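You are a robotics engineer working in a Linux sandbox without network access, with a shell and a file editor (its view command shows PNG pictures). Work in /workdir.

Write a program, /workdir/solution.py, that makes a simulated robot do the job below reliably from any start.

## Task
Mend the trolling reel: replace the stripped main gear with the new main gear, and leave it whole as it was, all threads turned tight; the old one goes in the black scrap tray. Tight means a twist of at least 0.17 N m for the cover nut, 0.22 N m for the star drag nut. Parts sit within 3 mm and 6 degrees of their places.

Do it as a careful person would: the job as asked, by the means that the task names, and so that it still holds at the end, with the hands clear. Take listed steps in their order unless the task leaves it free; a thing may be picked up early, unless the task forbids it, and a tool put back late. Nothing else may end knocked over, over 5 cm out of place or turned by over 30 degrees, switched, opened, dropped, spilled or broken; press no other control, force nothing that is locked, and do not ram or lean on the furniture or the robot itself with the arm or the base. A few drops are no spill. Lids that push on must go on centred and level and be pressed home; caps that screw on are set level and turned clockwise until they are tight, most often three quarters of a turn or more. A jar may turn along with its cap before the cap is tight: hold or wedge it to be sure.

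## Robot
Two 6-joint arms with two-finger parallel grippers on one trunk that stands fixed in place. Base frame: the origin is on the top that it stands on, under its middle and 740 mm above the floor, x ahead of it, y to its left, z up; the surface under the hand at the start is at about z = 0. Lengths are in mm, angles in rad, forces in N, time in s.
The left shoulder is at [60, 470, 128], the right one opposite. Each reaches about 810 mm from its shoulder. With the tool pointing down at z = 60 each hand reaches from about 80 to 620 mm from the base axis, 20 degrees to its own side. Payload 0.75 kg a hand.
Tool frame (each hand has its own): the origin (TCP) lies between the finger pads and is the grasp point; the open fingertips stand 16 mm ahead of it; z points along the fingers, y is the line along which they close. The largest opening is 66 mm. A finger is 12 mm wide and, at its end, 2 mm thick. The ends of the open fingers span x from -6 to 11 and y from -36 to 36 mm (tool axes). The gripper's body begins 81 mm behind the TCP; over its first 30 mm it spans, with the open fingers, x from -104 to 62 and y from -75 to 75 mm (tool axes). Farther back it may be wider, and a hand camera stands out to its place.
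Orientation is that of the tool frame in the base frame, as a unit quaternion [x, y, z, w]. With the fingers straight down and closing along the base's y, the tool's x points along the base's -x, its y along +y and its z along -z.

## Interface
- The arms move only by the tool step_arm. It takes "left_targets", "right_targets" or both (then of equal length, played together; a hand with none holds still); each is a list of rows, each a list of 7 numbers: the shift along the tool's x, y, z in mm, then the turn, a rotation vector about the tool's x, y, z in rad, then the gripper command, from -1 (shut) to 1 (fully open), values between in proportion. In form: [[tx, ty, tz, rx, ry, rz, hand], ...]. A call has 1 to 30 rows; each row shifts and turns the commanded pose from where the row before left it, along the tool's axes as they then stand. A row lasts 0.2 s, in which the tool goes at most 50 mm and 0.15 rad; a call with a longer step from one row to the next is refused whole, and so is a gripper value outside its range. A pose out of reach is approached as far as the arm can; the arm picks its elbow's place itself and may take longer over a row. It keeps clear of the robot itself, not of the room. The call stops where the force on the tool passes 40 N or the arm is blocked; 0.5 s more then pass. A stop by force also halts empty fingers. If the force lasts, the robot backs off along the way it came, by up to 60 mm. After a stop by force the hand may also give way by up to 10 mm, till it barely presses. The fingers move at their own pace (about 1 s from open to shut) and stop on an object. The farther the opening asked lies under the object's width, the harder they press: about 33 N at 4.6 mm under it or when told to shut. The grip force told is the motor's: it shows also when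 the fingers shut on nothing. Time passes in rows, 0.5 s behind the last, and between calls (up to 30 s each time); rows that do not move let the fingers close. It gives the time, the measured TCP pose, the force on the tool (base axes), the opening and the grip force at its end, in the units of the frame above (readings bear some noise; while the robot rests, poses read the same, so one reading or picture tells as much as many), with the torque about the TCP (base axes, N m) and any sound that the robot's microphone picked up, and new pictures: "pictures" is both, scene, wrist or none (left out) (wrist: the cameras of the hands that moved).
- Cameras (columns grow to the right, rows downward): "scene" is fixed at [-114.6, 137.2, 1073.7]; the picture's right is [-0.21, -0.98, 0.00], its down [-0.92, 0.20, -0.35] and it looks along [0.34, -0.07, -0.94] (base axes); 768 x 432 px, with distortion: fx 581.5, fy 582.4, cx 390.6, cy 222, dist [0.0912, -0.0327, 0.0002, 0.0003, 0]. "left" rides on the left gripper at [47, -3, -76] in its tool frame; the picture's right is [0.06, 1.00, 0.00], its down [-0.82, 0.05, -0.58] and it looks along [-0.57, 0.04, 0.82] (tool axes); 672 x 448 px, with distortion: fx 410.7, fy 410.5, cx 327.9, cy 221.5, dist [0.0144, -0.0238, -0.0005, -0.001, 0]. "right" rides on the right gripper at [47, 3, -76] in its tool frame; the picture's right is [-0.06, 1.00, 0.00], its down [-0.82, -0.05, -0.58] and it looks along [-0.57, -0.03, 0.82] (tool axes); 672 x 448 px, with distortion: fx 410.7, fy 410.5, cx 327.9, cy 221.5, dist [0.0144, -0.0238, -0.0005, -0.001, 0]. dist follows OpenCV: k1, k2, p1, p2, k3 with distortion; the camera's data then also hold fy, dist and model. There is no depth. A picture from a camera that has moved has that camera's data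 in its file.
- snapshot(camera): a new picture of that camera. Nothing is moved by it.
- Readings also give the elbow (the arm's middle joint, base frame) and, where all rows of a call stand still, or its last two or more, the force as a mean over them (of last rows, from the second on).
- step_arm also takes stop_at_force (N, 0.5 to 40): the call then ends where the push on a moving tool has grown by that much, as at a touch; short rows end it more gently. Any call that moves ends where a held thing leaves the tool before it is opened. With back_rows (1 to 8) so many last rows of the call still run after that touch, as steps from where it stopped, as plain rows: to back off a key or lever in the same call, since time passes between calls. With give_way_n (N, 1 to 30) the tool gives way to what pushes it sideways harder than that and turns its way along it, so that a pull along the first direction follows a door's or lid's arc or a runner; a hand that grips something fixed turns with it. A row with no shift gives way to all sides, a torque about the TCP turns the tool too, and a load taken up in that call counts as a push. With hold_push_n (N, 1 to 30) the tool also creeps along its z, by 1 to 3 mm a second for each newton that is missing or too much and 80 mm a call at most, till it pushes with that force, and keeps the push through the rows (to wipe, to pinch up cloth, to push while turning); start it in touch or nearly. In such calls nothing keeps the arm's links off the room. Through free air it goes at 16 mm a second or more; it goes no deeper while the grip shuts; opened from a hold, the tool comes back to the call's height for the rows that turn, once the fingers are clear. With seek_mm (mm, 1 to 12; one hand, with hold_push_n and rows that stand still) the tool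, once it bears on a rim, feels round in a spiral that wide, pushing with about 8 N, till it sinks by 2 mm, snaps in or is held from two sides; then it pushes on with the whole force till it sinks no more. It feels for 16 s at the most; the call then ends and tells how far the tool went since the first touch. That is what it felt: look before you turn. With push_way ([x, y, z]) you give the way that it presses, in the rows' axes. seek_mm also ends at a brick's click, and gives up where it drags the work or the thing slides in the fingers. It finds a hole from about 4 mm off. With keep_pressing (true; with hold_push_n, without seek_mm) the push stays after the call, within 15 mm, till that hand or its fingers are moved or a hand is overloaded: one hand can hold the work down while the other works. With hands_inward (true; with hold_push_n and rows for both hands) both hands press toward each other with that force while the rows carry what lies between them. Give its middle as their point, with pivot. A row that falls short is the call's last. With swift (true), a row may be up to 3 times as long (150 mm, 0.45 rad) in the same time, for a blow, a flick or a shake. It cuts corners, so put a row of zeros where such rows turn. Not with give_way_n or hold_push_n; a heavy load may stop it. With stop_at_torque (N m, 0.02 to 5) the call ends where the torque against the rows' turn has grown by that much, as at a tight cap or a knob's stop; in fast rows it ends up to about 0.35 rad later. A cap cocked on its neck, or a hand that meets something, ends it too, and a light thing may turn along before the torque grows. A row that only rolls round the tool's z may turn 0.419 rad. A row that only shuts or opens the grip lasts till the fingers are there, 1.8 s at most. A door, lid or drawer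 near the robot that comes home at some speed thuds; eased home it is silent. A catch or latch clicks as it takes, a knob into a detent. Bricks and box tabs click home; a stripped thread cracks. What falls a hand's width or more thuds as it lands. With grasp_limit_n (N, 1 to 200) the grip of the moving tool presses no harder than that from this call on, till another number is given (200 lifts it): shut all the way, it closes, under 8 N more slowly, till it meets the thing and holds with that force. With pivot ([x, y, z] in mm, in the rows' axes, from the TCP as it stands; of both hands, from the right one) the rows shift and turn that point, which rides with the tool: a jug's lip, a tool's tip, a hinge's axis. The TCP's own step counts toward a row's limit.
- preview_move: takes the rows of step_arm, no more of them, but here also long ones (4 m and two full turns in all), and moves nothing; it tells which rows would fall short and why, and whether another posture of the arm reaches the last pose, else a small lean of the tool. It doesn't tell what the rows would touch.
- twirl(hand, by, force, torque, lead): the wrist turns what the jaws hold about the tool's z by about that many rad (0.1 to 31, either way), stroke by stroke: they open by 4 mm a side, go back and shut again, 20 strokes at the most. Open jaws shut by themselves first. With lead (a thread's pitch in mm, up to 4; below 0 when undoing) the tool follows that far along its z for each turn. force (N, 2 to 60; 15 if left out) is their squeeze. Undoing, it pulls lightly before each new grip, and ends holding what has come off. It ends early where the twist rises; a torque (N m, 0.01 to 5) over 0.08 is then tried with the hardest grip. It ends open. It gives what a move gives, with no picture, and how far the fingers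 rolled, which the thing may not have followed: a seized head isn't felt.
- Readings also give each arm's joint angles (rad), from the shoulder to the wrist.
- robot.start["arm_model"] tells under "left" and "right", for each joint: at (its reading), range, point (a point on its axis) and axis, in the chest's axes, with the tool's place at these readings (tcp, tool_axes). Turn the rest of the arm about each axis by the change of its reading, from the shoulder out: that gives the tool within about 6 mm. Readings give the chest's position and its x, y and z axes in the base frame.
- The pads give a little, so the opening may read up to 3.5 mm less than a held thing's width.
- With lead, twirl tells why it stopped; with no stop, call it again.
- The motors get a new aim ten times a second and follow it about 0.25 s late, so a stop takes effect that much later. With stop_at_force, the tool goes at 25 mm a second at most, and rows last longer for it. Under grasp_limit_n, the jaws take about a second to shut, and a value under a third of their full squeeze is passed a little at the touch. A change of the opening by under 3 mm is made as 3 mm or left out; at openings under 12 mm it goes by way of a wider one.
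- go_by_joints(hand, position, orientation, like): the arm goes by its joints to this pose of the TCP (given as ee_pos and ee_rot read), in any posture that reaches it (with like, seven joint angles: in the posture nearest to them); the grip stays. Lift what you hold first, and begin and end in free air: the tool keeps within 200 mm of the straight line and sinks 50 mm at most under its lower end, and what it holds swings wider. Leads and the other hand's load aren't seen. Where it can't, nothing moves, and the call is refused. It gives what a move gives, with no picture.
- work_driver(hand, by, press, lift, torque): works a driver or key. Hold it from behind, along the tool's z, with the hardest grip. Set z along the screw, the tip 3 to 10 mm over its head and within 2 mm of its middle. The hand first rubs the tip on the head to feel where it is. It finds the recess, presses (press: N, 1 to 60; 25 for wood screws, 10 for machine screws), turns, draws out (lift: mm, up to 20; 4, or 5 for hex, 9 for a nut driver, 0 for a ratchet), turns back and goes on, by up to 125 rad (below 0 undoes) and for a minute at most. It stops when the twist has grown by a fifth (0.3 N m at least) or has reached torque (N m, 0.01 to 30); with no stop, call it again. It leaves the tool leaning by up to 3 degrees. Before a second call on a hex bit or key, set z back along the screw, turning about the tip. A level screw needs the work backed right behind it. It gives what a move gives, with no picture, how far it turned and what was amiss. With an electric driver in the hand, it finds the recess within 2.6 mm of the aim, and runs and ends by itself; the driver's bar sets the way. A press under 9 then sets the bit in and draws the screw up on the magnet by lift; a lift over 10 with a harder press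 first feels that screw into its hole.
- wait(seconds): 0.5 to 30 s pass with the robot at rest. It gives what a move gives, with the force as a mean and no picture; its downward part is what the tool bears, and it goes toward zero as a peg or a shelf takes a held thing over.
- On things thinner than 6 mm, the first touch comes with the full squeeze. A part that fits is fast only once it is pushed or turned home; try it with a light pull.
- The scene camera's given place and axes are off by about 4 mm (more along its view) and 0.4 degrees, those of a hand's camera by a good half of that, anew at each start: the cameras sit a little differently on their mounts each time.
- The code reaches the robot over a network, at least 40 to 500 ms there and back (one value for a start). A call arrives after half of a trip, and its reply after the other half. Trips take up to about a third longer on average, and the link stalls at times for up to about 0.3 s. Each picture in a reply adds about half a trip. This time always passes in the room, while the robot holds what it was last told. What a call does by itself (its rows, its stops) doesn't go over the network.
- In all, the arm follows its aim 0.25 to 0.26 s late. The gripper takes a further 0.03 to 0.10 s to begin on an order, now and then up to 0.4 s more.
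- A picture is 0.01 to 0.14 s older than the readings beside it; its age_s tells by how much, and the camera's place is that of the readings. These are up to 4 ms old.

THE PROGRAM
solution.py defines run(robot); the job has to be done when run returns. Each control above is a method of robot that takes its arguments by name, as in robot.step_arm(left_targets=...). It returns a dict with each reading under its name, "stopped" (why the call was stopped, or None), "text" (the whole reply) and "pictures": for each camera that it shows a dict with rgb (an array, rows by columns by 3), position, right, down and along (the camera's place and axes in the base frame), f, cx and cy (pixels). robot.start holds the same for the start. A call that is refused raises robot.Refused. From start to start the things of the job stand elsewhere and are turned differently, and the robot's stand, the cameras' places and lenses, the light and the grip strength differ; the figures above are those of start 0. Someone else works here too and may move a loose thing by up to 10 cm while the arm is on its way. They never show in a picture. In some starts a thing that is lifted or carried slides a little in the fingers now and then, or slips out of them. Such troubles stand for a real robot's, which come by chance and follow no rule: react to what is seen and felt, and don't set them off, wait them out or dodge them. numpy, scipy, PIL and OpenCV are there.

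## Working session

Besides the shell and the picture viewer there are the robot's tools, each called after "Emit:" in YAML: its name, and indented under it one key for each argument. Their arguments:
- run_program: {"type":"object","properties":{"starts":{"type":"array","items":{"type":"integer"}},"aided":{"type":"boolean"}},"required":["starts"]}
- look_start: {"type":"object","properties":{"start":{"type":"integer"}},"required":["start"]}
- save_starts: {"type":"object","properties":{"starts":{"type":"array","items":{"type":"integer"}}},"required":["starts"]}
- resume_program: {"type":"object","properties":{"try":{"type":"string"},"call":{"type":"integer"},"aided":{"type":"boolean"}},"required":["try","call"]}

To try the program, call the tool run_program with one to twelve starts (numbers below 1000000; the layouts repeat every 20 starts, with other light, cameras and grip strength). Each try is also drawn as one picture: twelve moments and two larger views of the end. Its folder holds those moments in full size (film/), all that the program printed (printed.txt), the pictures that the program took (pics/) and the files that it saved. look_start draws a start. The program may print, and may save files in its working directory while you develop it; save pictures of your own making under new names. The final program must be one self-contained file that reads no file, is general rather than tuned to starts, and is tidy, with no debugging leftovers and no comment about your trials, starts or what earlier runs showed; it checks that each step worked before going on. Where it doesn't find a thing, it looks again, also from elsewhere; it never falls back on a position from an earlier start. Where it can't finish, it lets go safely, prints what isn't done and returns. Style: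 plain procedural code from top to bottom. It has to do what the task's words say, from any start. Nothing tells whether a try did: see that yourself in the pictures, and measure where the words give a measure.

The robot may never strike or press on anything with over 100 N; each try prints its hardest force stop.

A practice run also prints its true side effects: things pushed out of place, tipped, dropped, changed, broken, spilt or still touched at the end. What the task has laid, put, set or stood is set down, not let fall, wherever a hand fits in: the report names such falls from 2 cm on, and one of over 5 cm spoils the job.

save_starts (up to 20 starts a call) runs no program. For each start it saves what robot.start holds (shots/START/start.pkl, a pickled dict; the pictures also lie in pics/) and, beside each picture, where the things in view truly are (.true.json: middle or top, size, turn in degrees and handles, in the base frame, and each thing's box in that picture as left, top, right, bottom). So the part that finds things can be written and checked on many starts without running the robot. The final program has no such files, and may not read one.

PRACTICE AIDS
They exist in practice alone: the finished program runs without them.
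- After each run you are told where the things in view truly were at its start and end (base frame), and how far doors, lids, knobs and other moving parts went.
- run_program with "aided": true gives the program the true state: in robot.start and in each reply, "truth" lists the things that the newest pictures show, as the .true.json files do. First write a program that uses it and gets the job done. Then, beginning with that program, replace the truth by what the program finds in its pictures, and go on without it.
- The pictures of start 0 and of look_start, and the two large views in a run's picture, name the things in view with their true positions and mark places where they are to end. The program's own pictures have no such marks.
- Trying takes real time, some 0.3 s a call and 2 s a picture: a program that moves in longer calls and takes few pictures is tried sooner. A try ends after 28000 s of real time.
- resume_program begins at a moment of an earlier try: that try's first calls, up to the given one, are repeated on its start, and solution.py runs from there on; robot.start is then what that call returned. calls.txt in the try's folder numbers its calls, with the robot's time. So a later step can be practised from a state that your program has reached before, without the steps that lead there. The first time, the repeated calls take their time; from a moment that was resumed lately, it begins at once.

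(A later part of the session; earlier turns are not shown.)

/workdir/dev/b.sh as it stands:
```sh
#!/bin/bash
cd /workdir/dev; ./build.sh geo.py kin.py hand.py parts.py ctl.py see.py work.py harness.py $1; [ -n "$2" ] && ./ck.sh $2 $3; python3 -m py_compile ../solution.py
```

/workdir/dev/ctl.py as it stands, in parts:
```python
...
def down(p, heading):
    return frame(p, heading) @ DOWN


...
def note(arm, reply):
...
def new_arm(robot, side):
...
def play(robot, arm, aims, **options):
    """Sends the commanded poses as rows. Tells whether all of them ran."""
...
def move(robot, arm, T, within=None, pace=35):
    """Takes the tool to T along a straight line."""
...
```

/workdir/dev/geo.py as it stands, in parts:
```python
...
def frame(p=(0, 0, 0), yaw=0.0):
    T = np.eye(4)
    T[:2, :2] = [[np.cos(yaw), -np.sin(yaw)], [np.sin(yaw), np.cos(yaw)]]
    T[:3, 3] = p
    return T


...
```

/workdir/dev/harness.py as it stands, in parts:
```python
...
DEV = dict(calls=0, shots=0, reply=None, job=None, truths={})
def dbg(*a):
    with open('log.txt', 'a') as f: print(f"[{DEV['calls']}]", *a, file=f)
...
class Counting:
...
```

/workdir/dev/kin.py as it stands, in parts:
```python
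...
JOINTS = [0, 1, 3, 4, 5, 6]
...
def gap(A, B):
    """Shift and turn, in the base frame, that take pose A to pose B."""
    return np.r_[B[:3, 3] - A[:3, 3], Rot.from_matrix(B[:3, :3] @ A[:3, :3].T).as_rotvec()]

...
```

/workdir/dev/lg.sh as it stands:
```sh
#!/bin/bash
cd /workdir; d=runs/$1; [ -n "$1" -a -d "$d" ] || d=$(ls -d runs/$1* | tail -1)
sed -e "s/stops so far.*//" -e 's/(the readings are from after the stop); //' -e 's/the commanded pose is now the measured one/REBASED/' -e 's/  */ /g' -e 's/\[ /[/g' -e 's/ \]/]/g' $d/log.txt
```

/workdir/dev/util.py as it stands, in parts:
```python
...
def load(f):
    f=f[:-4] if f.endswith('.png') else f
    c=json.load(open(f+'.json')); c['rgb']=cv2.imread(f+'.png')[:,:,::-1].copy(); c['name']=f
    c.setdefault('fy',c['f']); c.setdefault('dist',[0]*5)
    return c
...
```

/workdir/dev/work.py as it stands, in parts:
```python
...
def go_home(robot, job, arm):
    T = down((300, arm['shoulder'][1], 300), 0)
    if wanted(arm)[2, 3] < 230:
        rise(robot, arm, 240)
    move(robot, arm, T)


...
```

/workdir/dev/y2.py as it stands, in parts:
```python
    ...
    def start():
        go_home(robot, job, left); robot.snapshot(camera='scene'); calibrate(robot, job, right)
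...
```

View /workdir/start0/pics/000_scene.png

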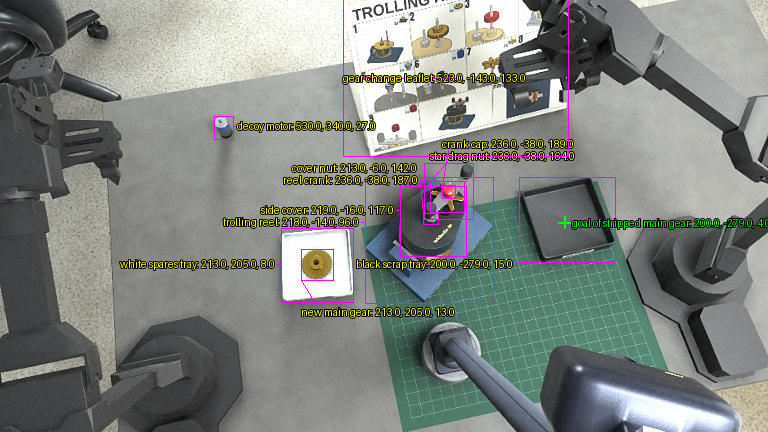

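```bash
cd /workdir/dev && cat y3.py f3.py util.py vw.py ck.sh build.sh; ./lg.sh 022_start3 | cut -c1-200 | sed -n '/off sleeve/,/off nut/p' | head -60
```

```text
def run(robot):
    robot = Counting(robot); arm = new_arm(robot, 'right'); left = new_arm(robot, 'left'); go_home(robot, None, left); go_home(robot, None, arm)
    rng = np.random.default_rng(1); log = []
    for R, z in ((533, 170), (440, 210), (260, 40)):
        T = down((60 + R * np.cos(-.2), -470 + R * np.sin(-.2), z), 0.3)
        move(robot, arm, T); q0 = inverse(arm['chain'], arm['aim'], arm['q']); d = np.zeros(6); way = np.ones(6)
        for k in range(60):
            flip = (rng.random(6) < 0.12) | (d * way > 0.03); way = np.where(flip, -way, way)
            d = d + way * np.abs(rng.normal(0, 1, 6)) * np.where(flip, 2.5, 1) * [.003, .005, .004, .004, .004, .006] * (rng.random(6) < 0.8)
            aim = forward(arm['chain'], q0 + d)[0]
            ok = play(robot, arm, [aim] * (1 + k % 2))
            log.append((R, q0 + d, arm['q'].copy(), arm['force'], arm['torque'], ok, DEV['reply']['right_joint angles']))
    pickle.dump((log, arm['chain']), open('fr.pkl', 'wb'))
import pickle,glob,cv2,numpy as np
from mont import mont
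np.set_printoptions(precision=1,suppress=True,linewidth=200)
ims=[]
for d in sorted(glob.glob('/workdir/runs/023_*')):
    log,ch=pickle.load(open(d+'/fr.pkl','rb'))
    for R in (533,260):
        L=[l for l in log if l[0]==R]; c=np.array([l[1] for l in L])*1000; q=np.array([l[2] for l in L])*1000
        for j in range(6):
            im=np.full((190,260,3),255,np.uint8); m=(c[:,j].max()+c[:,j].min())/2
            P=lambda x,y:(int(130+3*x),int(95-3*y))
            for v in range(-40,41,10): cv2.line(im,P(-45,v),P(45,v),(200,200,200) if v else (120,120,120)); cv2.line(im,P(v,-40),P(v,40),(230,230,230))
            pts=[P(a-m,a-b) for a,b in zip(c[:,j],q[:,j])]
            for a,b in zip(pts,pts[1:]): cv2.line(im,a,b,(255,160,100),1,cv2.LINE_AA)
            for a in pts: cv2.circle(im,a,2,(0,0,200),-1)
            cv2.putText(im,f'{d[-7:]} R{R} j{j} {sum(not l[5] for l in L)}',(3,12),0,.4,(0,0,0)); ims.append(im)
mont(ims,'/workdir/v/a.png',6)
import json,cv2,numpy as np,glob,pickle
from geo import *
np.set_printoptions(precision=2, suppress=True, linewidth=170)
def load(f):
    f=f[:-4] if f.endswith('.png') else f
    c=json.load(open(f+'.json')); c['rgb']=cv2.imread(f+'.png')[:,:,::-1].copy(); c['name']=f
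    c.setdefault('fy',c['f']); c.setdefault('dist',[0]*5)
    return c
def overlay(cam,items,scale=2,rot=True,others=(),crop=None,gamma=1.0):
    im=cam['rgb'][:,:,::-1]
    if gamma!=1: im=(255*(im/255.)**gamma).astype(np.uint8)
    im=cv2.resize(im,None,fx=scale,fy=scale,interpolation=cv2.INTER_CUBIC)
    cols=[(0,255,255),(255,0,255),(255,255,0),(0,128,255),(0,255,0),(255,255,255)]
    for i,(s,T) in enumerate(items):
        p,_=visible_edges(cam,s,T,list(items[:i])+list(items[i+1:])+list(others))
        for u in project(cam,apply(T,p)):
            x,y=np.round((u+.5)*scale-.5).astype(int)
            if scale>=3: cv2.circle(im,(x,y),1,cols[i%6],-1)
            else: im[y,x]=cols[i%6]
    if crop is not None:
        x0,y0,x1,y1=[int(c*scale) for c in crop]; im=im[max(y0,0):y1,max(x0,0):x1]
    return cv2.rotate(im,cv2.ROTATE_180) if rot else im
def pose(r,h):
    T=np.eye(4); T[:3,:3]=Rot.from_quat(r[h+'_ee_rot']).as_matrix(); T[:3,3]=r[h+'_ee_pos']; return T
def calib_run(d):
    log=pickle.load(open(d+'/log.pkl','rb'))
    files=sorted(f for f in glob.glob(d+'/pics/*.png') if not f.split('/')[-1].startswith('000'))
    skip={1,37,39,41,43,45,47,49,51,53,55,56}
    idx=[i for i in range(1,len(log)) if i not in {1}|set(range(38,56,2))|{56}]
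    assert len(idx)==len(files),(len(idx),len(files))
    out=[]
    for i,f in zip(idx,files):
        c=load(f); c['r']=log[i]; c['side']=log[i]['h']; c['tool']=pose(log[i],c['side']); c['w']=log[i][c['side']+'_grip_width']
        c['q']=np.array(log[i][c['side']+'_joint angles'])[[0,1,3,4,5,6]]
        out.append(c)
    return log,out
import sys,pickle,glob,argparse
from util import *
from see import *
from mont import mont
def last(): return sorted(glob.glob('/workdir/runs/*'))[-1]
def rundir(r): return last() if r is None else (glob.glob(f'/workdir/runs/{r}')+glob.glob(f'/workdir/runs/{r}*'))[0]
def cam_of(r,n):
    d=pickle.load(open(f'{rundir(r)}/cam_{int(n):03d}.pkl','rb'))
    if 'png' in d['cam']: d['cam']['rgb']=cv2.imdecode(d['cam']['png'],1)
    return d
if __name__=='__main__':
    p=argparse.ArgumentParser();p.add_argument('n',nargs='*');p.add_argument('-r');p.add_argument('-c',type=int,default=2);p.add_argument('-s',type=float,default=1);p.add_argument('-o',action='store_true');p.add_argument('-k',type=int,nargs=4);p.add_argument('-g',type=float,default=1)
    a=p.parse_args(); ims=[]
    for n in a.n or [f.split('_')[-1][:-4] for f in sorted(glob.glob(rundir(a.r)+'/cam_*.pkl'))]:
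        r,n=n.split(':') if ':' in n else (a.r,n)
        d=cam_of(r,n); c=d['cam']; items=[]
        if a.o:
            R=c.get('reel',inv(c['T'])@d['reel'])
            items=[(SHAPES[k],R@T) for k,T in d['on'].items()]+[(SHAPES[k],T) for k,T in c.get('show',())]
        H,W=c['rgb'].shape[:2]
        crop=None if a.k is None else (W-a.k[2],H-a.k[3],W-a.k[0],H-a.k[1])
        im=overlay(c,items,a.s,others=finger_items(inv(d['mount']),d['width']),crop=crop,gamma=a.g)
        im=np.ascontiguousarray(im); cv2.putText(im,f"{n} {d['tag']}",(4,14),0,0.5,(0,255,255),1); ims.append(im)
    mont(ims,'/workdir/v/a.png',a.c)
#!/bin/bash
# ck.sh RUN CALL : appends the saved state to the practice build
python3 - "$@" <<'P'
import sys,glob,base64,zlib
f=glob.glob(f'/workdir/runs/{sys.argv[1]}*/ck_{int(sys.argv[2]):04d}.pkl')[0]
open('/workdir/solution.py','a').write('\nSAVED = %r\n'%base64.b64encode(zlib.compress(open(f,'rb').read())))
P
#!/bin/bash
cd /workdir/dev; cat "$@" | grep -v -E '^from (geo|kin|hand|util|ctl|parts|see|work|find) import' > ../solution.py
[191] == checkpoint off sleeve call 191 cpu 6
[194] see 0.77 [0.76 -0.54 0.77 -0.24 0.11 -0.02] [0.04 -0.02 0.11 -0.22 0.1 -0.]
[196] settle 1 [-0.86 0.18 1.22 0.07 -0.05 0.06]
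[197] see 0.73 [-0.03 -0.15 0.03 -0.09 0.05 -0.11] [-0. -0. -0. -0.09 0.04 -0.01]
[199] settle 1 [0.25 -0.61 0.74 -0.03 -0.08 -0.18]
[199] at nut pad [-40.6 -0.3 144.8] z [-0. -0.1] lag [-0.6 -0.8 20.2 2.2 -0.7 -0.1] w 32.6 F [2. 10.2 1.6] [0.02 0.01 0.01] roll 0.82
[200] grip pad [-40.6 -0.4 144.9] z [-0. -0.1] lag [-0.5 -0.8 20.1 2.2 -0.7 -0.2] w 22.6 F [2.9 15.2 1.4] [-0.1 0.12 0.05] roll 0.82
[201] roll 0.29 pad [-40.5 0.4 145.1] z [0.2 -0.] lag [-2.4 -0.7 20.1 2.2 -0.4 0.6] w 22.6 F [0.9 3.7 0.5] [0.31 -0.01 -0.01] roll -0.96
[205] settle 2 [0.35 0.49 0.97 0.52 0.08 -0.03]
[206] grip pad [-39.9 -0.9 144.5] z [0.4 0.1] lag [1.8 0.1 7. 1.1 0.1 -0.3] w 22.9 F [-1.6 -7.4 0.] [0.19 0.02 0.] roll 0.82
[207] roll 0.57 pad [-39.9 0.9 144.7] z [0.6 -0.3] lag [-1.2 0.2 7.1 0.9 -0.1 0.6] w 22.9 F [2. 9.7 9.4] [-0.32 -0.09 -0.04] roll -0.96
[210] settle 1 [-0.25 0. 0.75 0.14 -0.26 0.29]
[211] grip pad [-40.4 -0.5 145.9] z [0.1 -0.] lag [0.9 -1.6 24.1 2.6 -0.5 -0.3] w 22.6 F [0.7 6.5 -1.9] [0.13 0.05 -0.04] roll 0.83
[212] roll 0.86 pad [-40.1 0.3 146.2] z [0.5 -0.1] lag [-1. -1.3 24.1 2.8 -0.4 0.4] w 22.6 F [0.4 12.4 1.1] [0.3 -0.22 -0.03] roll -0.95
[215] see 0.71 [0.38 -0.34 0.27 -0.19 -0.08 -0.11] [0.02 -0.03 0.05 -0.17 -0.07 -0.03]
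[216] settle 1 [-0.72 0.58 -1.05 -0.17 0.02 0.25]
[217] grip pad [-39.9 -0.7 147.1] z [-0.3 -0.] lag [1. -0.5 3.3 0.3 -0.1 -0.2] w 22.6 F [-0.4 2.1 5.9] [-0.06 -0.01 -0.04] roll 0.83
[218] roll 1.15 pad [-40. 1. 147.5] z [0.5 -0.1] lag [-1.8 -0.5 3.3 0.8 -0.1 0.9] w 22.6 F [2.1 7.3 11.] [-0.01 -0.13 -0.02] roll -0.94
[222] settle 2 [-1.02 0.19 -2.11 -0.03 -0.06 0.24]
[223] grip pad [-41.2 0.7 149.5] z [-0.4 0.] lag [-0.5 -2.7 20.4 2.2 -0.4 0.3] w 22.9 F [2.6 13.5 0.4] [-0.16 0.08 0.01] roll 0.83
[224] roll 1.43 pad [-40.9 -0.7 150.] z [-0.1 -0.4] lag [-0.1 -2.6 20.2 2.3 -0.6 0.3] w 22.6 F [0.7 1.4 -4.4] [0.42 -0.12 -0.04] roll -0.96
[227] settle 1 [0.66 -0.71 -2.23 -0.39 -0.04 -0.01]
[228] grip pad [-39.9 -0.5 147.9] z [-0.3 0.1] lag [1.8 -2. 18.3 2.1 -0.3 -0.2] w 22.6 F [2.7 15.6 3.8] [-0.31 -0.05 -0.01] roll 0.83
[229] roll 1.72 pad [-39.4 0.3 148.2] z [0.1 -0.4] lag [-0.2 -1.6 18.4 2.1 -0.5 0.4] w 22.6 F [-0.8 1. -1.9] [0.26 -0.04 -0.01] roll -0.96
[232] see 0.7 [1.07 0.37 0.1 -0.1 -0.06 0.2] [0.04 0.01 0.02 -0.1 -0.06 -0.01]
[233] settle 1 [-0.63 0.63 1.77 0.32 -0.07 0.42]
[234] grip pad [-40.7 -0.9 145.6] z [0.1 -0.] lag [2.5 -2.5 5.5 0.7 -0.1 -0.3] w 22.6 F [0.6 7. 7.] [-0.16 0.12 -0.01] roll 0.83
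[235] roll 2.01 pad [-40.6 0.4 145.7] z [0.4 -0.1] lag [0.2 -2.4 5.7 0.7 0. 0.7] w 22.6 F [-0.2 1.3 4.3] [0.23 -0.21 -0.06] roll -0.95
[238] settle 1 [-0.52 0.94 0.86 -0.15 -0.09 0.31]
[239] grip pad [-40. -1.6 147.2] z [-0.4 -0.1] lag [2.4 -3. 19.5 2. -0.4 -0.2] w 22.9 F [1.7 9.5 -0.2] [0.01 0.02 -0.01] roll 0.83
[240] roll 2.29 pad [-39.1 0.9 147.5] z [0.2 -0.3] lag [-1.1 -2. 19.5 2.3 -0.4 0.7] w 22.9 F [2.7 12. 2.] [0.01 0.02 -0.03] roll -0.95
[244] settle 2 [-0.13 0.54 1.08 0.35 -0.18 0.45]
[245] grip pad [-39.8 -1.2 147.4] z [0.3 -0.2] lag [2.8 -0.6 6.1 1. -0.3 -0.1] w 22.6 F [-2.1 -7.7 0.1] [0.13 -0.03 -0.08] roll 0.82
[246] roll 2.58 pad [-40. 0.4 147.5] z [0.8 -0.2] lag [0.2 -0.9 6.4 1.3 -0.1 0.5] w 22.6 F [-0.2 5.6 10.4] [-0.28 -0.13 -0.04] roll -0.96
[249] see 0.68 [0.76 -0.28 -0.2 -0. -0.04 0.07] [0.03 -0.01 -0.02 -0. -0.04 -0.]
[250] settle 1 [-0.04 -0.42 -3. -0.18 0.02 0.16]
[251] grip pad [-40.8 -0.4 151.7] z [-0.3 0.1] lag [1.7 -4.5 17.5 2.2 -0.2 -0.2] w 22.2 F [1.6 13. 0.6] [-0.15 0.03 -0.02] roll 0.82
[252] roll 2.86 pad [-40.7 0.6 152.] z [-0.2 -0.5] lag [-0.5 -4.4 17.5 2.1 -0.6 0.4] w 22.2 F [2.4 10.3 0.6] [0.19 0.1 -0.01] roll -0.96
[257] settle 3 [-0.64 -0.25 1.44 0.07 -0.03 0.16]
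[258] grip pad [-41.7 0.2 148.5] z [-0.4 -0.1] lag [-2.3 -3.9 19.9 2.3 -0.5 0.] w 22.6 F [3.1 16.3 2.8] [-0.37 0.06 0.02] roll 0.82
[259] roll 3.15 pad [-40.9 -0.2 149.] z [-0. -0.2] lag [-2.8 -3.3 19.7 2.4 -0.5 1.] w 22.6 F [2.4 15.5 1.9] [-0.19 0.11 -0.04] roll -0.96
[263] settle 2 [0.46 0.46 0.4 0.15 0.12 0.28]
[264] grip pad [-39.9 -0.9 149.] z [0. 0.1] lag [2.3 -1.9 5.4 1. -0. -0.3] w 22.6 F [-1.2 -2.1 1.4] [-0.07 -0.08 -0.04] roll 0.82
[265] roll 3.44 pad [-40. 0.9 148.9] z [0.7 -0.2] lag [-0.7 -1.9 6. 1.4 -0.2 0.5] w 22.6 F [-1.3 -7.7 0.3] [0.32 -0.3 -0.07] roll -0.96
[268] see 0.71 [0.3 0.04 0.07 -0.06 -0.05 0.1] [0.01 -0. 0.02 -0.05 -0.05 -0.01]
[269] settle 1 [-0.69 -0.28 -2.83 -0.68 0.12 0.38]
[270] grip pad [-41. 0. 152.8] z [-0.7 0.] lag [1.2 -4. 18.2 2.2 -0.5 -0.2] w 22.6 F [-0.5 2. -1.2] [0.08 -0.01 -0.02] roll 0.82
[271] roll 3.72 pad [-40.9 0.1 153.] z [-0.5 -0.2] lag [-0. -4. 18.3 2.1 -0.6 0.5] w 22.6 F [0.8 7.8 -0.3] [0.02 0.29 -0.03] roll -0.96
[274] settle 1 [-1. -0.69 -0.5 -0.35 0.21 0.5]
[275] grip pad [-41.2 0.4 150.4] z [-0.2 0.1] lag [0.4 -3.9 3.9 0.5 -0. 0.2] w 22.6 F [-1.2 -5.3 0.9] [0.11 -0.09 0.02] roll 0.83
[276] roll 4.01 pad [-41.2 -0.1 150.9] z [0.1 -0.1] lag [-0.1 -4. 3.8 0.6 -0.1 0.2] w 22.6 F [-1.1 3.4 5.7] [-0.09 -0.05 -0.07] roll -0.96
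[282] settle 4 [-0.6 -0.78 -2.43 -0.54 0.04 0.02]
[283] grip pad [-41.1 0.2 153.4] z [-0.5 -0.] lag [0.5 -3. 5.7 1. -0.2 0.1] w 22.9 F [-0.7 -3.3 1.2] [-0.01 0. 0.01] roll 0.82
[284] roll 4.30 pad [-41. -0.1 153.6] z [-0. -0.3] lag [-0.2 -3.2 5.8 1.2 -0.3 0.7] w 22.9 F [1. 6.7 12.3] [-0.37 0.21 -0.03] roll -0.96
[287] see 0.71 [0. 0.12 -0.4 -0. -0.01 0.11] [0. 0.01 -0.06 -0. -0.01 0.01]
[295] settle 8 [-0.96 -0.96 -5.1 -0.72 0.23 0.01]
[296] grip pad [-41.3 0.6 155.8] z [-0.7 -0.1] lag [-0.3 -3.3 2.9 0.7 -0.3 -0.] w 22.6 F [-2.7 -8.7 -0.7] [0.13 -0.09 0.] roll 0.81
[297] roll 4.58 pad [-41.4 -0.5 156.1] z [-0. -0.2] lag [-0.3 -3.7 2.9 1. -0.3 0.7] w 22.6 F [1.9 6.9 10.2] [-0.33 0.25 -0.07] roll -0.96
[307] settle 8 [-0.87 -2.74 -6.32 -1. 0.38 -0.13]
[308] grip pad [-42.1 1.6 157.5] z [-1. 0.1] lag [-1.6 -4.8 15.3 2. -0.4 -0.2] w 22.6 F [0. 4.1 -0.6] [0.01 -0.05 0.] roll 0.81
```

```bash
cd /workdir/dev && cat > f4.py <<'E'
import pickle,glob,numpy as np
from kin import *
from scipy.optimize import least_squares
np.set_printoptions(precision=1,suppress=True,linewidth=200)
for d in sorted(glob.glob('/workdir/runs/023_*')):
    log,ch=pickle.load(open(d+'/fr.pkl','rb'))
    for R in (533,440,260):
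        L=[l for l in log if l[0]==R]; c=np.array([l[1] for l in L])*1000; q=np.array([l[2] for l in L])*1000; raw=np.array([l[6] for l in L])[:,JOINTS]*1000
        out=[]
        for src in (q,raw):
            W=[];M=[];S=[]
            for j in range(6):
                def sim(x):
                    y=[];v=src[0,j]
                    for u in c[:,j]:
                        v=np.clip(v,u-x[0]-abs(x[1]),u-x[0]+abs(x[1])); y.append(v)
                    return np.array(y)-src[:,j]
                r=min((least_squares(sim,[np.mean(c[:,j]-src[:,j]),w]) for w in (2,6,12)),key=lambda r:r.cost)
                M.append(r.x[0]);W.append(abs(r.x[1]));S.append(np.std(r.fun))
            out.append((np.array(M),np.array(W),np.array(S)))
        print(d[-7:],R,'q2 %.2f'%(q[0,2]/1000),'ik-raw sd',np.std(q-raw,0),'| ik mid',out[0][0],'half',out[0][1],'res',out[0][2],'| raw half',out[1][1],'res',out[1][2])
print(log[3][6])
E
python3 f4.py; python3 -c "
import pickle
s=pickle.load(open('/workdir/shots/0/start.pkl','rb'))
print(s['right_ee_pos'],s['right_ee_rot'],s['right_joint angles']); print(s['arm_model']['right'])"
```

```text
_start1 533 q2 0.71 ik-raw sd [0.6 1.2 2.2 1.  1.7 1.1] | ik mid [  0.2 -25.   16.8  -1.4 -10.5   0.5] half [ 1.4 12.7  2.2  2.2  0.7  3.3] res [2.1 3.4 5.9 1.9 5.6 3. ] | raw half [ 1.4 13.5  2.8  1.9  0.4  3.2] res [2.3 3.2 5.3 1.8 4.8 2.6]
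_start1 440 q2 1.25 ik-raw sd [0.7 0.8 1.1 1.  1.1 1. ] | ik mid [  1.7 -12.3   2.8  -1.1  -3.6   1.8] half [ 3.2 12.6  6.4  2.1  1.9  2. ] res [1.5 2.4 3.1 2.1 3.4 2.8] | raw half [ 3.1 12.6  6.3  2.2  1.7  1.9] res [1.6 2.4 3.2 2.  3.3 2.6]
_start1 260 q2 2.36 ik-raw sd [1.  0.8 0.8 1.2 1.1 1.6] | ik mid [ 1.3 -3.7  1.  -2.8 -2.   2.9] half [1.2 8.2 4.6 2.5 1.9 1.4] res [2.1 2.2 2.2 2.5 2.9 5.1] | raw half [1.1 8.1 4.6 2.7 1.8 1.3] res [2.2 2.4 2.3 2.2 3.  5. ]
start17 533 q2 0.73 ik-raw sd [0.7 1.2 2.1 1.  1.8 1. ] | ik mid [  6.3 -12.2 -20.8 -16.8   8.6   2.1] half [ 2.3 13.2  1.2  1.6  1.2  2.6] res [1.4 1.9 3.8 2.2 4.1 2.4] | raw half [ 2.5 13.6  1.3  1.6  0.9  2.6] res [1.3 2.  3.3 2.  3.8 2.3]
start17 440 q2 1.27 ik-raw sd [0.8 1.2 1.1 1.  1.1 1.1] | ik mid [  9.9 -11.2 -14.1 -17.5   3.8   7.1] half [ 2.  13.3  5.3  2.3  2.1  3. ] res [1.1 1.8 2.8 1.8 3.7 2.2] | raw half [ 2.1 12.7  5.1  2.3  2.2  2.8] res [1.3 1.8 2.5 1.9 3.4 2. ]
start17 260 q2 2.37 ik-raw sd [1.1 0.9 0.9 1.4 1.1 1.8] | ik mid [  3.6  -5.4  -8.1 -22.7   1.7  16.3] half [1.9 9.4 5.7 2.1 2.4 2.7] res [2.1 2.5 2.4 2.9 2.7 4.3] | raw half [1.8 9.4 5.7 1.5 2.4 2.8] res [1.9 2.4 2.3 2.6 2.5 3.6]
_start3 533 q2 0.74 ik-raw sd [0.7 1.5 2.5 1.  1.8 0.9] | ik mid [  4.7 -17.2  -7.4 -14.9   1.9   2.8] half [ 2.7 11.5  1.3  2.3  0.3  3.7] res [1.4 3.6 6.5 2.  4.5 2.5] | raw half [ 2.6 11.2  0.9  2.3  0.   3.5] res [1.7 3.3 6.4 1.9 4.6 2.7]
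_start3 440 q2 1.25 ik-raw sd [0.8 0.9 1.2 1.  1.2 0.9] | ik mid [  9.1 -12.9  -7.4 -15.8   2.2   7.7] half [ 3.2 12.5  4.9  2.   1.9  2.8] res [2.  2.9 4.9 1.9 2.9 2.7] | raw half [ 3.1 12.6  5.2  1.8  1.8  3. ] res [2.1 3.1 5.2 1.6 2.9 2.3]
_start3 260 q2 2.37 ik-raw sd [1.  0.8 0.9 1.3 1.  1.7] | ik mid [  3.4  -4.4  -5.5 -19.9   3.1  14.3] half [3.1 7.8 4.5 1.4 3.4 4.2] res [1.9 2.7 2.5 2.5 3.4 4.3] | raw half [3.4 7.8 4.4 1.3 3.7 3.7] res [1.6 2.6 2.5 2.3 3.4 3.8]
_start8 533 q2 0.70 ik-raw sd [0.6 1.3 2.3 1.  1.7 0.9] | ik mid [  1.4 -23.5   6.9  -6.9  -6.   -0.4] half [ 2.1 11.3  1.5  1.3  1.9  1.4] res [1.  3.2 7.3 1.9 5.4 2.2] | raw half [ 2.2 11.2  1.8  1.1  1.8  1.6] res [1.1 3.1 7.5 2.  5.5 2.4]
_start8 440 q2 1.26 ik-raw sd [0.8 0.8 1.3 1.  1.2 1. ] | ik mid [  3.3 -13.4  -1.6  -7.9  -0.8   1.5] half [ 2.5 12.5  4.7  2.4  2.4  1.2] res [2.  2.5 3.2 2.4 3.  2.7] | raw half [ 2.6 12.4  5.   2.6  2.2  1.3] res [1.9 2.4 3.  2.1 2.8 2.7]
_start8 260 q2 2.35 ik-raw sd [0.8 1.  0.9 1.1 1.3 1.7] | ik mid [ -0.4  -3.3   0.8 -10.   -2.1   5.7] half [2.  7.7 5.8 1.1 2.2 1.7] res [1.9 2.2 2.4 2.4 2.4 3.9] | raw half [2.1 7.9 5.9 1.3 2.  1.6] res [1.7 2.1 2.4 2.4 2.5 4. ]
[-0.194, 0.717, 0.0, 0.7, 0.009, 1.749, -0.494]
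[300.7, -185.2, 324.3] [-0.002, 1.0, -0.005, -0.004] [0.869, 0.119, 0.0, 1.094, 0.0, 1.943, 0.864]
{'at': [0.86917, 0.11851, 0.0, 1.09467, -0.00035, 1.94255, 0.86446], 'range': [[-3.05433, 3.05433], [-1.81514, 1.22173], [0.0, 0.0], [0.03491, 3.10669], [-3.05433, 3.05433], [-1.8326, 2.19911], [-3.05433, 3.05433]], 'point': [[60.0, -470.0, -48.0], [60.0, -470.0, 0.0], [60.0, -470.0, 0.0], [121.1, -397.7, 290.9], [242.0, -254.6, 360.9], [302.4, -183.1, 395.9], [301.5, -184.2, 291.2]], 'axis': [[0.0, 0.0, 1.0], [-0.7638, 0.6454, 0.0], [0.0, 0.0, 0.0], [-0.7638, 0.6454, 0.0], [0.6046, 0.7155, 0.35], [-0.7637, 0.6455, -0.0004], [-0.0089, -0.0111, -0.9999]], 'slides': [False, False, False, False, False, False, False], 'tcp': [300.7, -185.3, 196.2], 'tool_axes': [[-1.0, -0.0037, 0.0081], [-0.0038, 0.9999, -0.011], [-0.0081, -0.0111, -0.9999]]}
```

```bash
cd /workdir/dev && cat > f5.py <<'E'
import pickle,glob,numpy as np,sys
from kin import *
np.set_printoptions(precision=1,suppress=True,linewidth=200,formatter={'float':lambda v:'%5.1f'%v})
log,ch=pickle.load(open('/workdir/runs/023_start8/fr.pkl','rb'))
for R in (440,):
    L=[l for l in log if l[0]==R]; c=np.array([l[1] for l in L])*1000; raw=np.array([l[6] for l in L])[:,JOINTS]*1000
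    for k in range(1,45):
        print(k%2,'dc',c[k]-c[k-1],'dq',raw[k]-raw[k-1],'lag',c[k]-raw[k])
E
python3 f5.py
```

```text
1 dc [  2.8   0.0   3.4   1.0   3.3   0.8] dq [  1.0   0.0   7.0   0.0   0.0   2.0] lag [  3.9 -20.1  -2.6  -1.8   4.1  -1.2]
0 dc [  2.7   6.4   3.4   0.0   1.5  12.3] dq [  4.0  -2.0   0.0   0.0   1.0  12.0] lag [  2.6 -11.7   0.8  -1.8   4.5  -0.9]
1 dc [  0.1   3.5   3.6   0.5   2.0  -5.3] dq [  0.0   0.0   2.0   7.0   9.0  -5.0] lag [  2.7  -8.2   2.4  -8.2  -2.5  -1.1]
0 dc [  0.5 -12.2   2.6   1.1   0.0   0.0] dq [  0.0   0.0  -2.0   0.0   2.0   0.0] lag [  3.2 -20.4   7.0  -7.1  -4.5  -1.1]
1 dc [  2.3  -9.9   3.6   0.0   0.0   8.9] dq [  0.0  -7.0   5.0   0.0   0.0   0.0] lag [  5.5 -23.3   5.6  -7.1  -4.5   7.8]
0 dc [ -6.3  -0.2   1.0   4.7  10.0  11.0] dq [  0.0  -3.0   6.0   0.0   0.0  14.0] lag [ -0.9 -20.5   0.6  -2.4   5.5   4.8]
1 dc [  0.0   0.0   0.0 -16.2   3.0 -15.8] dq [  0.0   0.0   0.0  -8.0  10.0 -12.0] lag [ -0.9 -20.5   0.6 -10.7  -1.5   1.0]
0 dc [  4.5  -0.3   4.8  -1.2   2.6   0.0] dq [  0.0   0.0   3.0   0.0  -1.0   2.0] lag [  3.7 -20.8   2.4 -11.9   2.1  -1.0]
1 dc [  5.0   0.0   1.4  -5.3   0.0  -4.5] dq [  3.0  -2.0   4.0  -7.0   0.0  -2.0] lag [  5.7 -18.8  -0.2 -10.2   2.1  -3.5]
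0 dc [-14.2  -6.7   2.4   7.0   2.2  -7.4] dq [ -5.0  -2.0   0.0   0.0   1.0  -9.0] lag [ -3.5 -23.5   2.3  -3.2   3.3  -1.9]
1 dc [ -1.5  -2.3   0.0   3.4   2.4   0.0] dq [ -5.0  -3.0   0.0   7.0   4.0  -5.0] lag [  0.0 -22.8   2.3  -6.8   1.7   3.1]
0 dc [  0.0  -2.8  -5.8   9.5  -8.8  -4.6] dq [  0.0  -2.0   1.0   8.0   2.0   0.0] lag [  0.0 -23.7  -4.6  -5.2  -9.1  -1.5]
1 dc [ -0.0  -1.7  -2.4   1.5   0.0   0.0] dq [  0.0  -2.0  -1.0   2.0  -6.0  -2.0] lag [  0.0 -23.4  -6.0  -5.7  -3.1   0.5]
0 dc [ -1.6  -0.5  -0.1   1.4  -1.7   4.7] dq [  0.0   0.0   0.0   0.0  -1.0   4.0] lag [ -1.5 -23.9  -6.0  -4.4  -3.8   1.2]
1 dc [ -2.7 -12.2  -4.0   5.0  -5.0   0.6] dq [ -2.0  -7.0 -11.0   2.0   0.0   3.0] lag [ -2.3 -29.1   1.0  -1.4  -8.8  -1.2]
0 dc [ -0.2  11.3  -4.9 -16.7  -1.9   3.2] dq [ -5.0   0.0   0.0  -4.0  -4.0   0.0] lag [  2.5 -17.9  -3.9 -14.0  -6.7   1.9]
1 dc [  0.0 -32.9  -2.9  -0.8   0.0   5.2] dq [  0.0 -22.0  -3.0  -3.0   0.0   4.0] lag [  2.5 -28.8  -3.8 -11.9  -6.7   3.1]
0 dc [ -4.7  17.0  -3.1  19.1   0.0   5.8] dq [ -2.0   0.0  -2.0  10.0   0.0   5.0] lag [ -0.2 -11.7  -4.9  -2.8  -6.7   3.9]
1 dc [ -1.8   0.5 -12.7   3.1  18.9   0.0] dq [ -2.0  -2.0 -11.0   4.0  11.0   3.0] lag [  0.0  -9.2  -6.6  -3.7   1.2   0.9]
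0 dc [  0.0   0.0  -2.2   0.0  -2.1   4.5] dq [  0.0   0.0  -3.0   0.0   3.0   0.0] lag [  0.0  -9.2  -5.8  -3.7  -3.9   5.5]
1 dc [  0.3   0.0  -2.6   2.6  -2.3   0.0] dq [ -1.0   0.0  -5.0   7.0   0.0   2.0] lag [  1.4  -9.2  -3.4  -8.1  -6.2   3.5]
0 dc [  3.2   4.7  -3.4   0.0  -2.7   1.6] dq [  0.0   0.0   0.0   0.0  -2.0   4.0] lag [  4.5  -4.5  -6.7  -8.1  -7.0   1.0]
1 dc [  2.0 -18.1  15.5   0.0   0.7   1.4] dq [  0.0   0.0   0.0   0.0   0.0   3.0] lag [  6.5 -22.6   8.8  -8.1  -6.3  -0.6]
0 dc [ -5.9   4.1   3.5  -2.1   0.0   7.6] dq [  0.0   0.0   7.0   0.0  -5.0   2.0] lag [  0.6 -18.5   5.3 -10.2  -1.3   5.0]
1 dc [ -5.5   2.3   3.1  -4.3   0.6 -15.3] dq [ -7.0   0.0   1.0  -5.0   0.0  -7.0] lag [  2.1 -16.2   7.4  -9.5  -0.6  -3.3]
0 dc [ -1.0   5.9   2.6  -6.6   4.5   0.0] dq [  0.0   0.0   9.0  -7.0   0.0  -2.0] lag [  1.1 -10.3   1.0  -9.1   3.9  -1.3]
1 dc [ -0.5   0.0   4.1  -3.5   2.9  -7.7] dq [ -4.0   0.0   0.0   0.0   9.0 -10.0] lag [  4.6 -10.3   5.1 -12.5  -2.3   1.0]
0 dc [ -3.6   0.0   4.0   4.0  -1.0  38.4] dq [  0.0   0.0   5.0   0.0   0.0  33.0] lag [  0.9 -10.3   4.1  -8.5  -3.2   6.4]
1 dc [  0.0   2.5   0.0  -2.7  -5.0   0.0] dq [ -3.0   0.0   0.0   0.0  -2.0   1.0] lag [  3.9  -7.8   4.1 -11.2  -6.2   5.4]
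0 dc [ -1.8   1.8   0.0  -1.8  -9.8  -0.1] dq [  0.0   0.0   0.0  -6.0 -12.0   4.0] lag [  2.1  -6.0   4.1  -7.0  -4.0   1.3]
1 dc [ -2.1   0.1   2.7  -4.5   0.0  -5.9] dq [ -2.0   0.0   6.0  -5.0  -2.0  -2.0] lag [  2.0  -6.0   0.8  -6.6  -2.0  -2.7]
0 dc [ 12.4   2.2   5.2   0.0  -0.5  -0.4] dq [  9.0   0.0   7.0   0.0  -3.0  -5.0] lag [  5.4  -3.7  -1.0  -6.6   0.5   1.9]
1 dc [  2.9   1.2   4.6  -2.8  -1.9  -2.5] dq [  0.0   0.0   0.0   0.0   0.0  -2.0] lag [  8.3  -2.5   3.6  -9.4  -1.4   1.4]
0 dc [  4.4   1.7  -3.9   0.0  -4.1  -1.8] dq [  3.0   0.0   0.0   0.0   0.0   0.0] lag [  9.7  -0.9  -0.3  -9.4  -5.5  -0.5]
1 dc [  0.0 -12.9  -3.4   0.9  -1.6   0.0] dq [  2.0   0.0   0.0   0.0  -4.0  -5.0] lag [  7.7 -13.7  -3.7  -8.5  -3.0   4.5]
0 dc [  3.9   1.5  -5.2   2.0  -7.4   0.0] dq [  2.0   0.0   0.0   0.0 -10.0   0.0] lag [  9.6 -12.3  -8.9  -6.6  -0.5   4.5]
1 dc [  4.7   0.6  -5.5   1.2  -2.6  -1.1] dq [  7.0   0.0  -2.0   0.0   0.0   0.0] lag [  7.2 -11.6 -12.4  -5.4  -3.0   3.4]
0 dc [  2.6   9.2   8.8   0.0  -2.9   0.0] dq [  1.0   0.0   0.0   0.0  -6.0  -2.0] lag [  8.9  -2.4  -3.7  -5.4   0.0   5.4]
1 dc [  0.0   0.7   6.8   2.6   0.0  -8.2] dq [  4.0   0.0   0.0   0.0   0.0  -1.0] lag [  4.9  -1.7   3.2  -2.8   0.0  -1.8]
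0 dc [ -6.5   6.1 -25.8   0.1  -5.7  -0.8] dq [ -2.0   2.0  -9.0   0.0  -5.0  -4.0] lag [  0.4   2.3 -13.7  -2.7  -0.7   1.3]
1 dc [ -1.8   2.6  -1.7   0.5  -0.2  -8.3] dq [  0.0   1.0  -5.0   0.0   0.0   0.0] lag [ -1.3   4.0 -10.4  -2.2  -0.8  -7.0]
0 dc [ -4.0   0.0  -3.4   0.0  -2.5  -9.3] dq [ -5.0   2.0  -2.0   2.0  -2.0 -14.0] lag [ -0.4   2.0 -11.8  -4.2  -1.3  -2.3]
1 dc [ -3.7  -3.6  -1.5  -0.5  -1.0   0.0] dq [ -5.0   0.0  -7.0   0.0   0.0  -3.0] lag [  0.9  -1.6  -6.3  -4.7  -2.3   0.7]
0 dc [ -0.9  16.1  -1.2  -2.8  -7.4  -3.3] dq [ -2.0  11.0   0.0   0.0  -8.0  -4.0] lag [  2.0   3.5  -7.5  -7.5  -1.7   1.4]
```

```bash
cd /workdir/dev && cat > y4.py <<'E'
def run(robot):
    robot = Counting(robot); arm = new_arm(robot, 'right'); left = new_arm(robot, 'left'); go_home(robot, None, left); go_home(robot, None, arm)
    T = down((60 + 440, -470, 210), 0.0)
    def series(tag, step, n, how='rows', alt=False, rows=1, **o):
        move(robot, arm, T); A0 = arm['aim'].copy(); R0 = arm['read'].copy(); out = []
        for k in range(n):
            d = np.array(step) * (-1 if alt and k % 2 else 1)
            aim = frame(d) @ arm['aim']
            if how == 'rows': play(robot, arm, [frame(d * (i + 1) / rows) @ arm['aim'] for i in range(rows)], **o)
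            else:
                arm['aim'] = aim; note(arm, robot.go_by_joints(hand='right', position=aim[:3, 3].tolist(), orientation=Rot.from_matrix(aim[:3, :3]).as_quat().tolist(), like=np.insert(arm['q'], 2, 0).tolist()))
            out.append((gap(R0, arm['read']) - gap(A0, arm['aim'])) * (1, 1, 1, 1000, 1000, 1000))
        out = np.array(out); dbg(tag, 'sd', out[3:].std(0), 'clock', DEV['reply']['clock'])
        for j in range(3): dbg('   ', 'xyz'[j], out[:, j].round(1))
        arm['goal'] = arm['q']
    series('zero', (0, 0, 0), 8)
    series('tiny', (0, .01, 0), 16, alt=True)
    series('lat', (0, .3, 0), 24)
    series('lat gbj', (0, .3, 0), 24, 'gbj')
    series('down', (0, 0, -2), 20)
    series('down gbj', (0, 0, -2), 20, 'gbj')
    series('down slow', (0, 0, -2), 20, stop_at_force=20)
    series('down 5 rows', (0, 0, -2), 20, rows=5)
E
./b.sh y4.py
```

```text
(no output)
```

Emit:
run_program:
  starts: [1]
  aided: true

```text
start 1: the program ran to its end; ended at 160 s after 162 calls; force stops 0; side effects: none; picture: runs/024_start1/film.png
truly, at the start (base frame, mm): trolling reel middle [209.0, -94.0, 96.0], turned -120.0 degrees; new main gear middle [248.0, 166.0, 13.0], turned -109.0 degrees; side cover middle [208.0, -96.0, 117.0], turned -120.0 degrees; reel crank middle [194.0, -120.0, 187.0], turned -120.0 degrees; cover nut middle [214.0, -85.0, 142.0], turned -120.0 degrees; star drag nut middle [194.0, -120.0, 164.0], turned -120.0 degrees; crank cap middle [194.0, -120.0, 189.0], turned -120.0 degrees; black scrap tray top [221.0, -331.0, 4.0], turned -94.0 degrees; black scrap tray middle [221.0, -331.0, 15.0], turned -94.0 degrees; gear change leaflet middle [556.0, -193.0, 133.0], turned -90.0 degrees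; white spares tray middle [248.0, 166.0, 8.0], turned -109.0 degrees
truly, at the end (base frame, mm): trolling reel middle [209.0, -94.0, 96.0], turned -120.0 degrees; new main gear middle [248.0, 166.0, 13.0], turned -109.0 degrees; side cover middle [208.0, -96.0, 117.0], turned -120.0 degrees; reel crank middle [194.0, -120.0, 187.0], turned -120.0 degrees; cover nut middle [214.0, -85.0, 142.0], turned -120.0 degrees; star drag nut middle [194.0, -120.0, 164.0], turned -120.0 degrees; crank cap middle [194.0, -120.0, 189.0], turned -120.0 degrees; black scrap tray top [221.0, -331.0, 4.0], turned -94.0 degrees; gear change leaflet middle [556.0, -193.0, 133.0], turned -90.0 degrees; black scrap tray middle [221.0, -331.0, 15.0], turned -94.0 degrees; white spares tray middle [248.0, 166.0, 8.0], turned -109.0 degrees; decoy motor middle [580.0, 290.0, 27.0], turned 102.0 degrees
```

```bash
cd /workdir/dev && ./lg.sh 024
```

```text
[0] mount right 0.81 [-0.64 -1.57 -3.05 0. -0. -0.]
[0] mount left 0.85 [-1.9 0.72 -1.9 0. -0. 0.]
[11] zero sd [0.08 0.04 0.05 0. 0. 0.] clock 10.8
[11] x [0.6 0.7 0.8 0.9 1. 1.1 1.1 1.1]
[11] y [-0.2 -0.2 -0.2 -0.1 -0.1 -0.1 -0.1 0.]
[11] z [0.2 0.3 0.3 0.4 0.4 0.5 0.5 0.4]
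[28] tiny sd [0.13 0.05 0.05 0. 0. 0.] clock 25.7
[28] x [0. 0.1 0.1 0.2 0.2 0.3 0.3 0.4 0.4 0.4 0.4 0.5 0.5 0.5 0.6 0.6]
[28] y [-0. 0. -0. 0.1 0.1 0.1 0.1 0.1 0.2 0.2 0.2 0.1 0.1 0.1 0.1 0.2]
[28] z [0. 0. 0. 0. 0. 0. 0. 0. 0. 0. 0. -0.1 -0.1 -0.1 -0.1 -0.1]
[53] lat sd [0.3 0.57 0.51 0.85 0.97 0.99] clock 47.6
[53] x [0.2 0.4 0.4 -0.5 -0.6 -0.6 -0.7 -0.8 -0.8 -0.9 -0.9 -1. -0.8 -1. -1. -1. -1. -1.1 -1.1 -1.2 -1.5 -1.5 -1.5 -1.5]
[53] y [-0.1 -0.1 -0.4 -1. -1.3 -1.5 -1.8 -2.1 -2.4 -2.6 -2.9 -3.1 -3.2 -2.6 -2.8 -1.7 -2. -2.3 -2.5 -2.8 -2. -2.2 -2.5 -2.7]
[53] z [0.1 -0.4 -0.4 -1.5 -1.5 -1.4 -1.4 -1.3 -1.3 -1.2 -1.1 -1. -1. -1. -0.9 -0.5 -0.5 -0.5 -0.4 -0.4 -0.2 -0.1 0. 0.1]
[78] lat gbj sd [0.16 0.53 0.78 0. 1.51 0.9] clock 69.6
[78] x [-0.1 -0.3 -0.4 -0.4 -0.7 -0.7 -0.8 -0.7 -0.7 -0.7 -0.8 -0.8 -0.8 -0.8 -0.9 -0.9 -0.8 -0.8 -1. -1. -1. -1.1 -1.1 -1.]
[78] y [-0.6 -0.9 -1.2 -1.5 -1.8 -2.1 -2.4 -2.7 -2.7 -2.9 -3.2 -3.4 -2.3 -2.6 -2.9 -3.1 -3.4 -3.6 -2.3 -2.5 -2.8 -3.1 -3.3 -2.4]
[78] z [-2.4 -3. -3.2 -3.4 -3.8 -4. -4.2 -4. -4.2 -4.4 -4.5 -5. -5.1 -5.2 -5.3 -5.4 -5.4 -5.5 -5.6 -5.7 -5.8 -5.9 -6. -6.]
[99] down sd [0.32 0.64 1.45 0.99 3.87 0.91] clock 88.1
[99] x [1.7 1.6 1.4 1.1 1.1 1.6 0.9 0.4 0.5 0.7 0.8 0.7 1. 1. 1.3 0.7 0.8 0.6 0.3 1.1]
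[99] y [0. 0. 0.1 0. 0. 0. 0.1 -0.1 -0.2 0. 0. -1.3 -1.4 -1.2 -1.2 -1.4 -1.3 -1.3 -1.2 -1.3]
[99] z [1.7 1.9 2.1 1. 0.5 2.4 1.6 1.2 1.5 0.8 2.1 1.4 3.1 3. 3.4 3.6 3.9 4.4 4.2 5.8]
[120] down gbj sd [0.25 0.12 0.47 0.47 1.65 0.] clock 106.9
[120] x [0.3 1.6 2.1 2.2 2.2 2.1 2.6 2. 1.8 2.1 1.9 2.3 2.3 2. 2.4 1.9 2.2 1.6 1.7 2.]
[120] y [0. 0.3 0.3 0.2 0. 0.3 0.1 0.2 0.2 0.1 0.1 0.2 0.1 0.1 0.2 -0.2 0. 0. -0.1 0.1]
[120] z [1.6 3.5 4.3 4.9 5.1 4.4 5.4 4.2 3.7 4.3 4.3 5. 4.9 4.7 5.1 4.5 5.1 4.8 4.9 5.7]
[141] down slow sd [0.35 0.11 1.42 0. 3.03 0.] clock 125.6
[141] x [0.7 1.6 1.7 1.3 1.6 1.4 1.3 1.4 1.9 2. 1.3 0.8 1. 1. 1. 1.6 1.8 1.8 1.4 0.9]
[141] y [-0.3 -0.2 -0.1 -0.2 -0.1 -0.2 -0.1 0. -0.2 -0.1 -0.1 0.1 -0.2 -0.1 0.1 -0.1 0.1 0.1 0. 0.]
[141] z [3.6 3.8 3.8 3.4 5.2 4.8 4.9 5.9 6.6 6.4 5. 4.6 5.1 6.3 6.7 8.4 8.1 8.2 7.1 7.9]
[162] down 5 rows sd [0.33 0.11 0.98 0.85 2.38 0.] clock 160.2
[162] x [0.8 0.9 1.2 0.4 -0.2 0.2 1. 0.4 0.7 0.2 0.2 0.7 0.7 0.4 0.2 0.1 0. 0. 0.9 0.2]
[162] y [0. 0. 0. 0.2 0.1 0. 0. 0.3 -0.1 -0.1 0.1 0.1 -0.1 0. 0.1 0.1 -0.1 -0.1 0.1 0.1]
[162] z [2.5 0.9 2. 1.3 1.1 2.1 2. 1.6 2. 0.7 0.7 2.5 3.1 1.2 1.6 2.1 2.3 3. 4.5 3.4]
```

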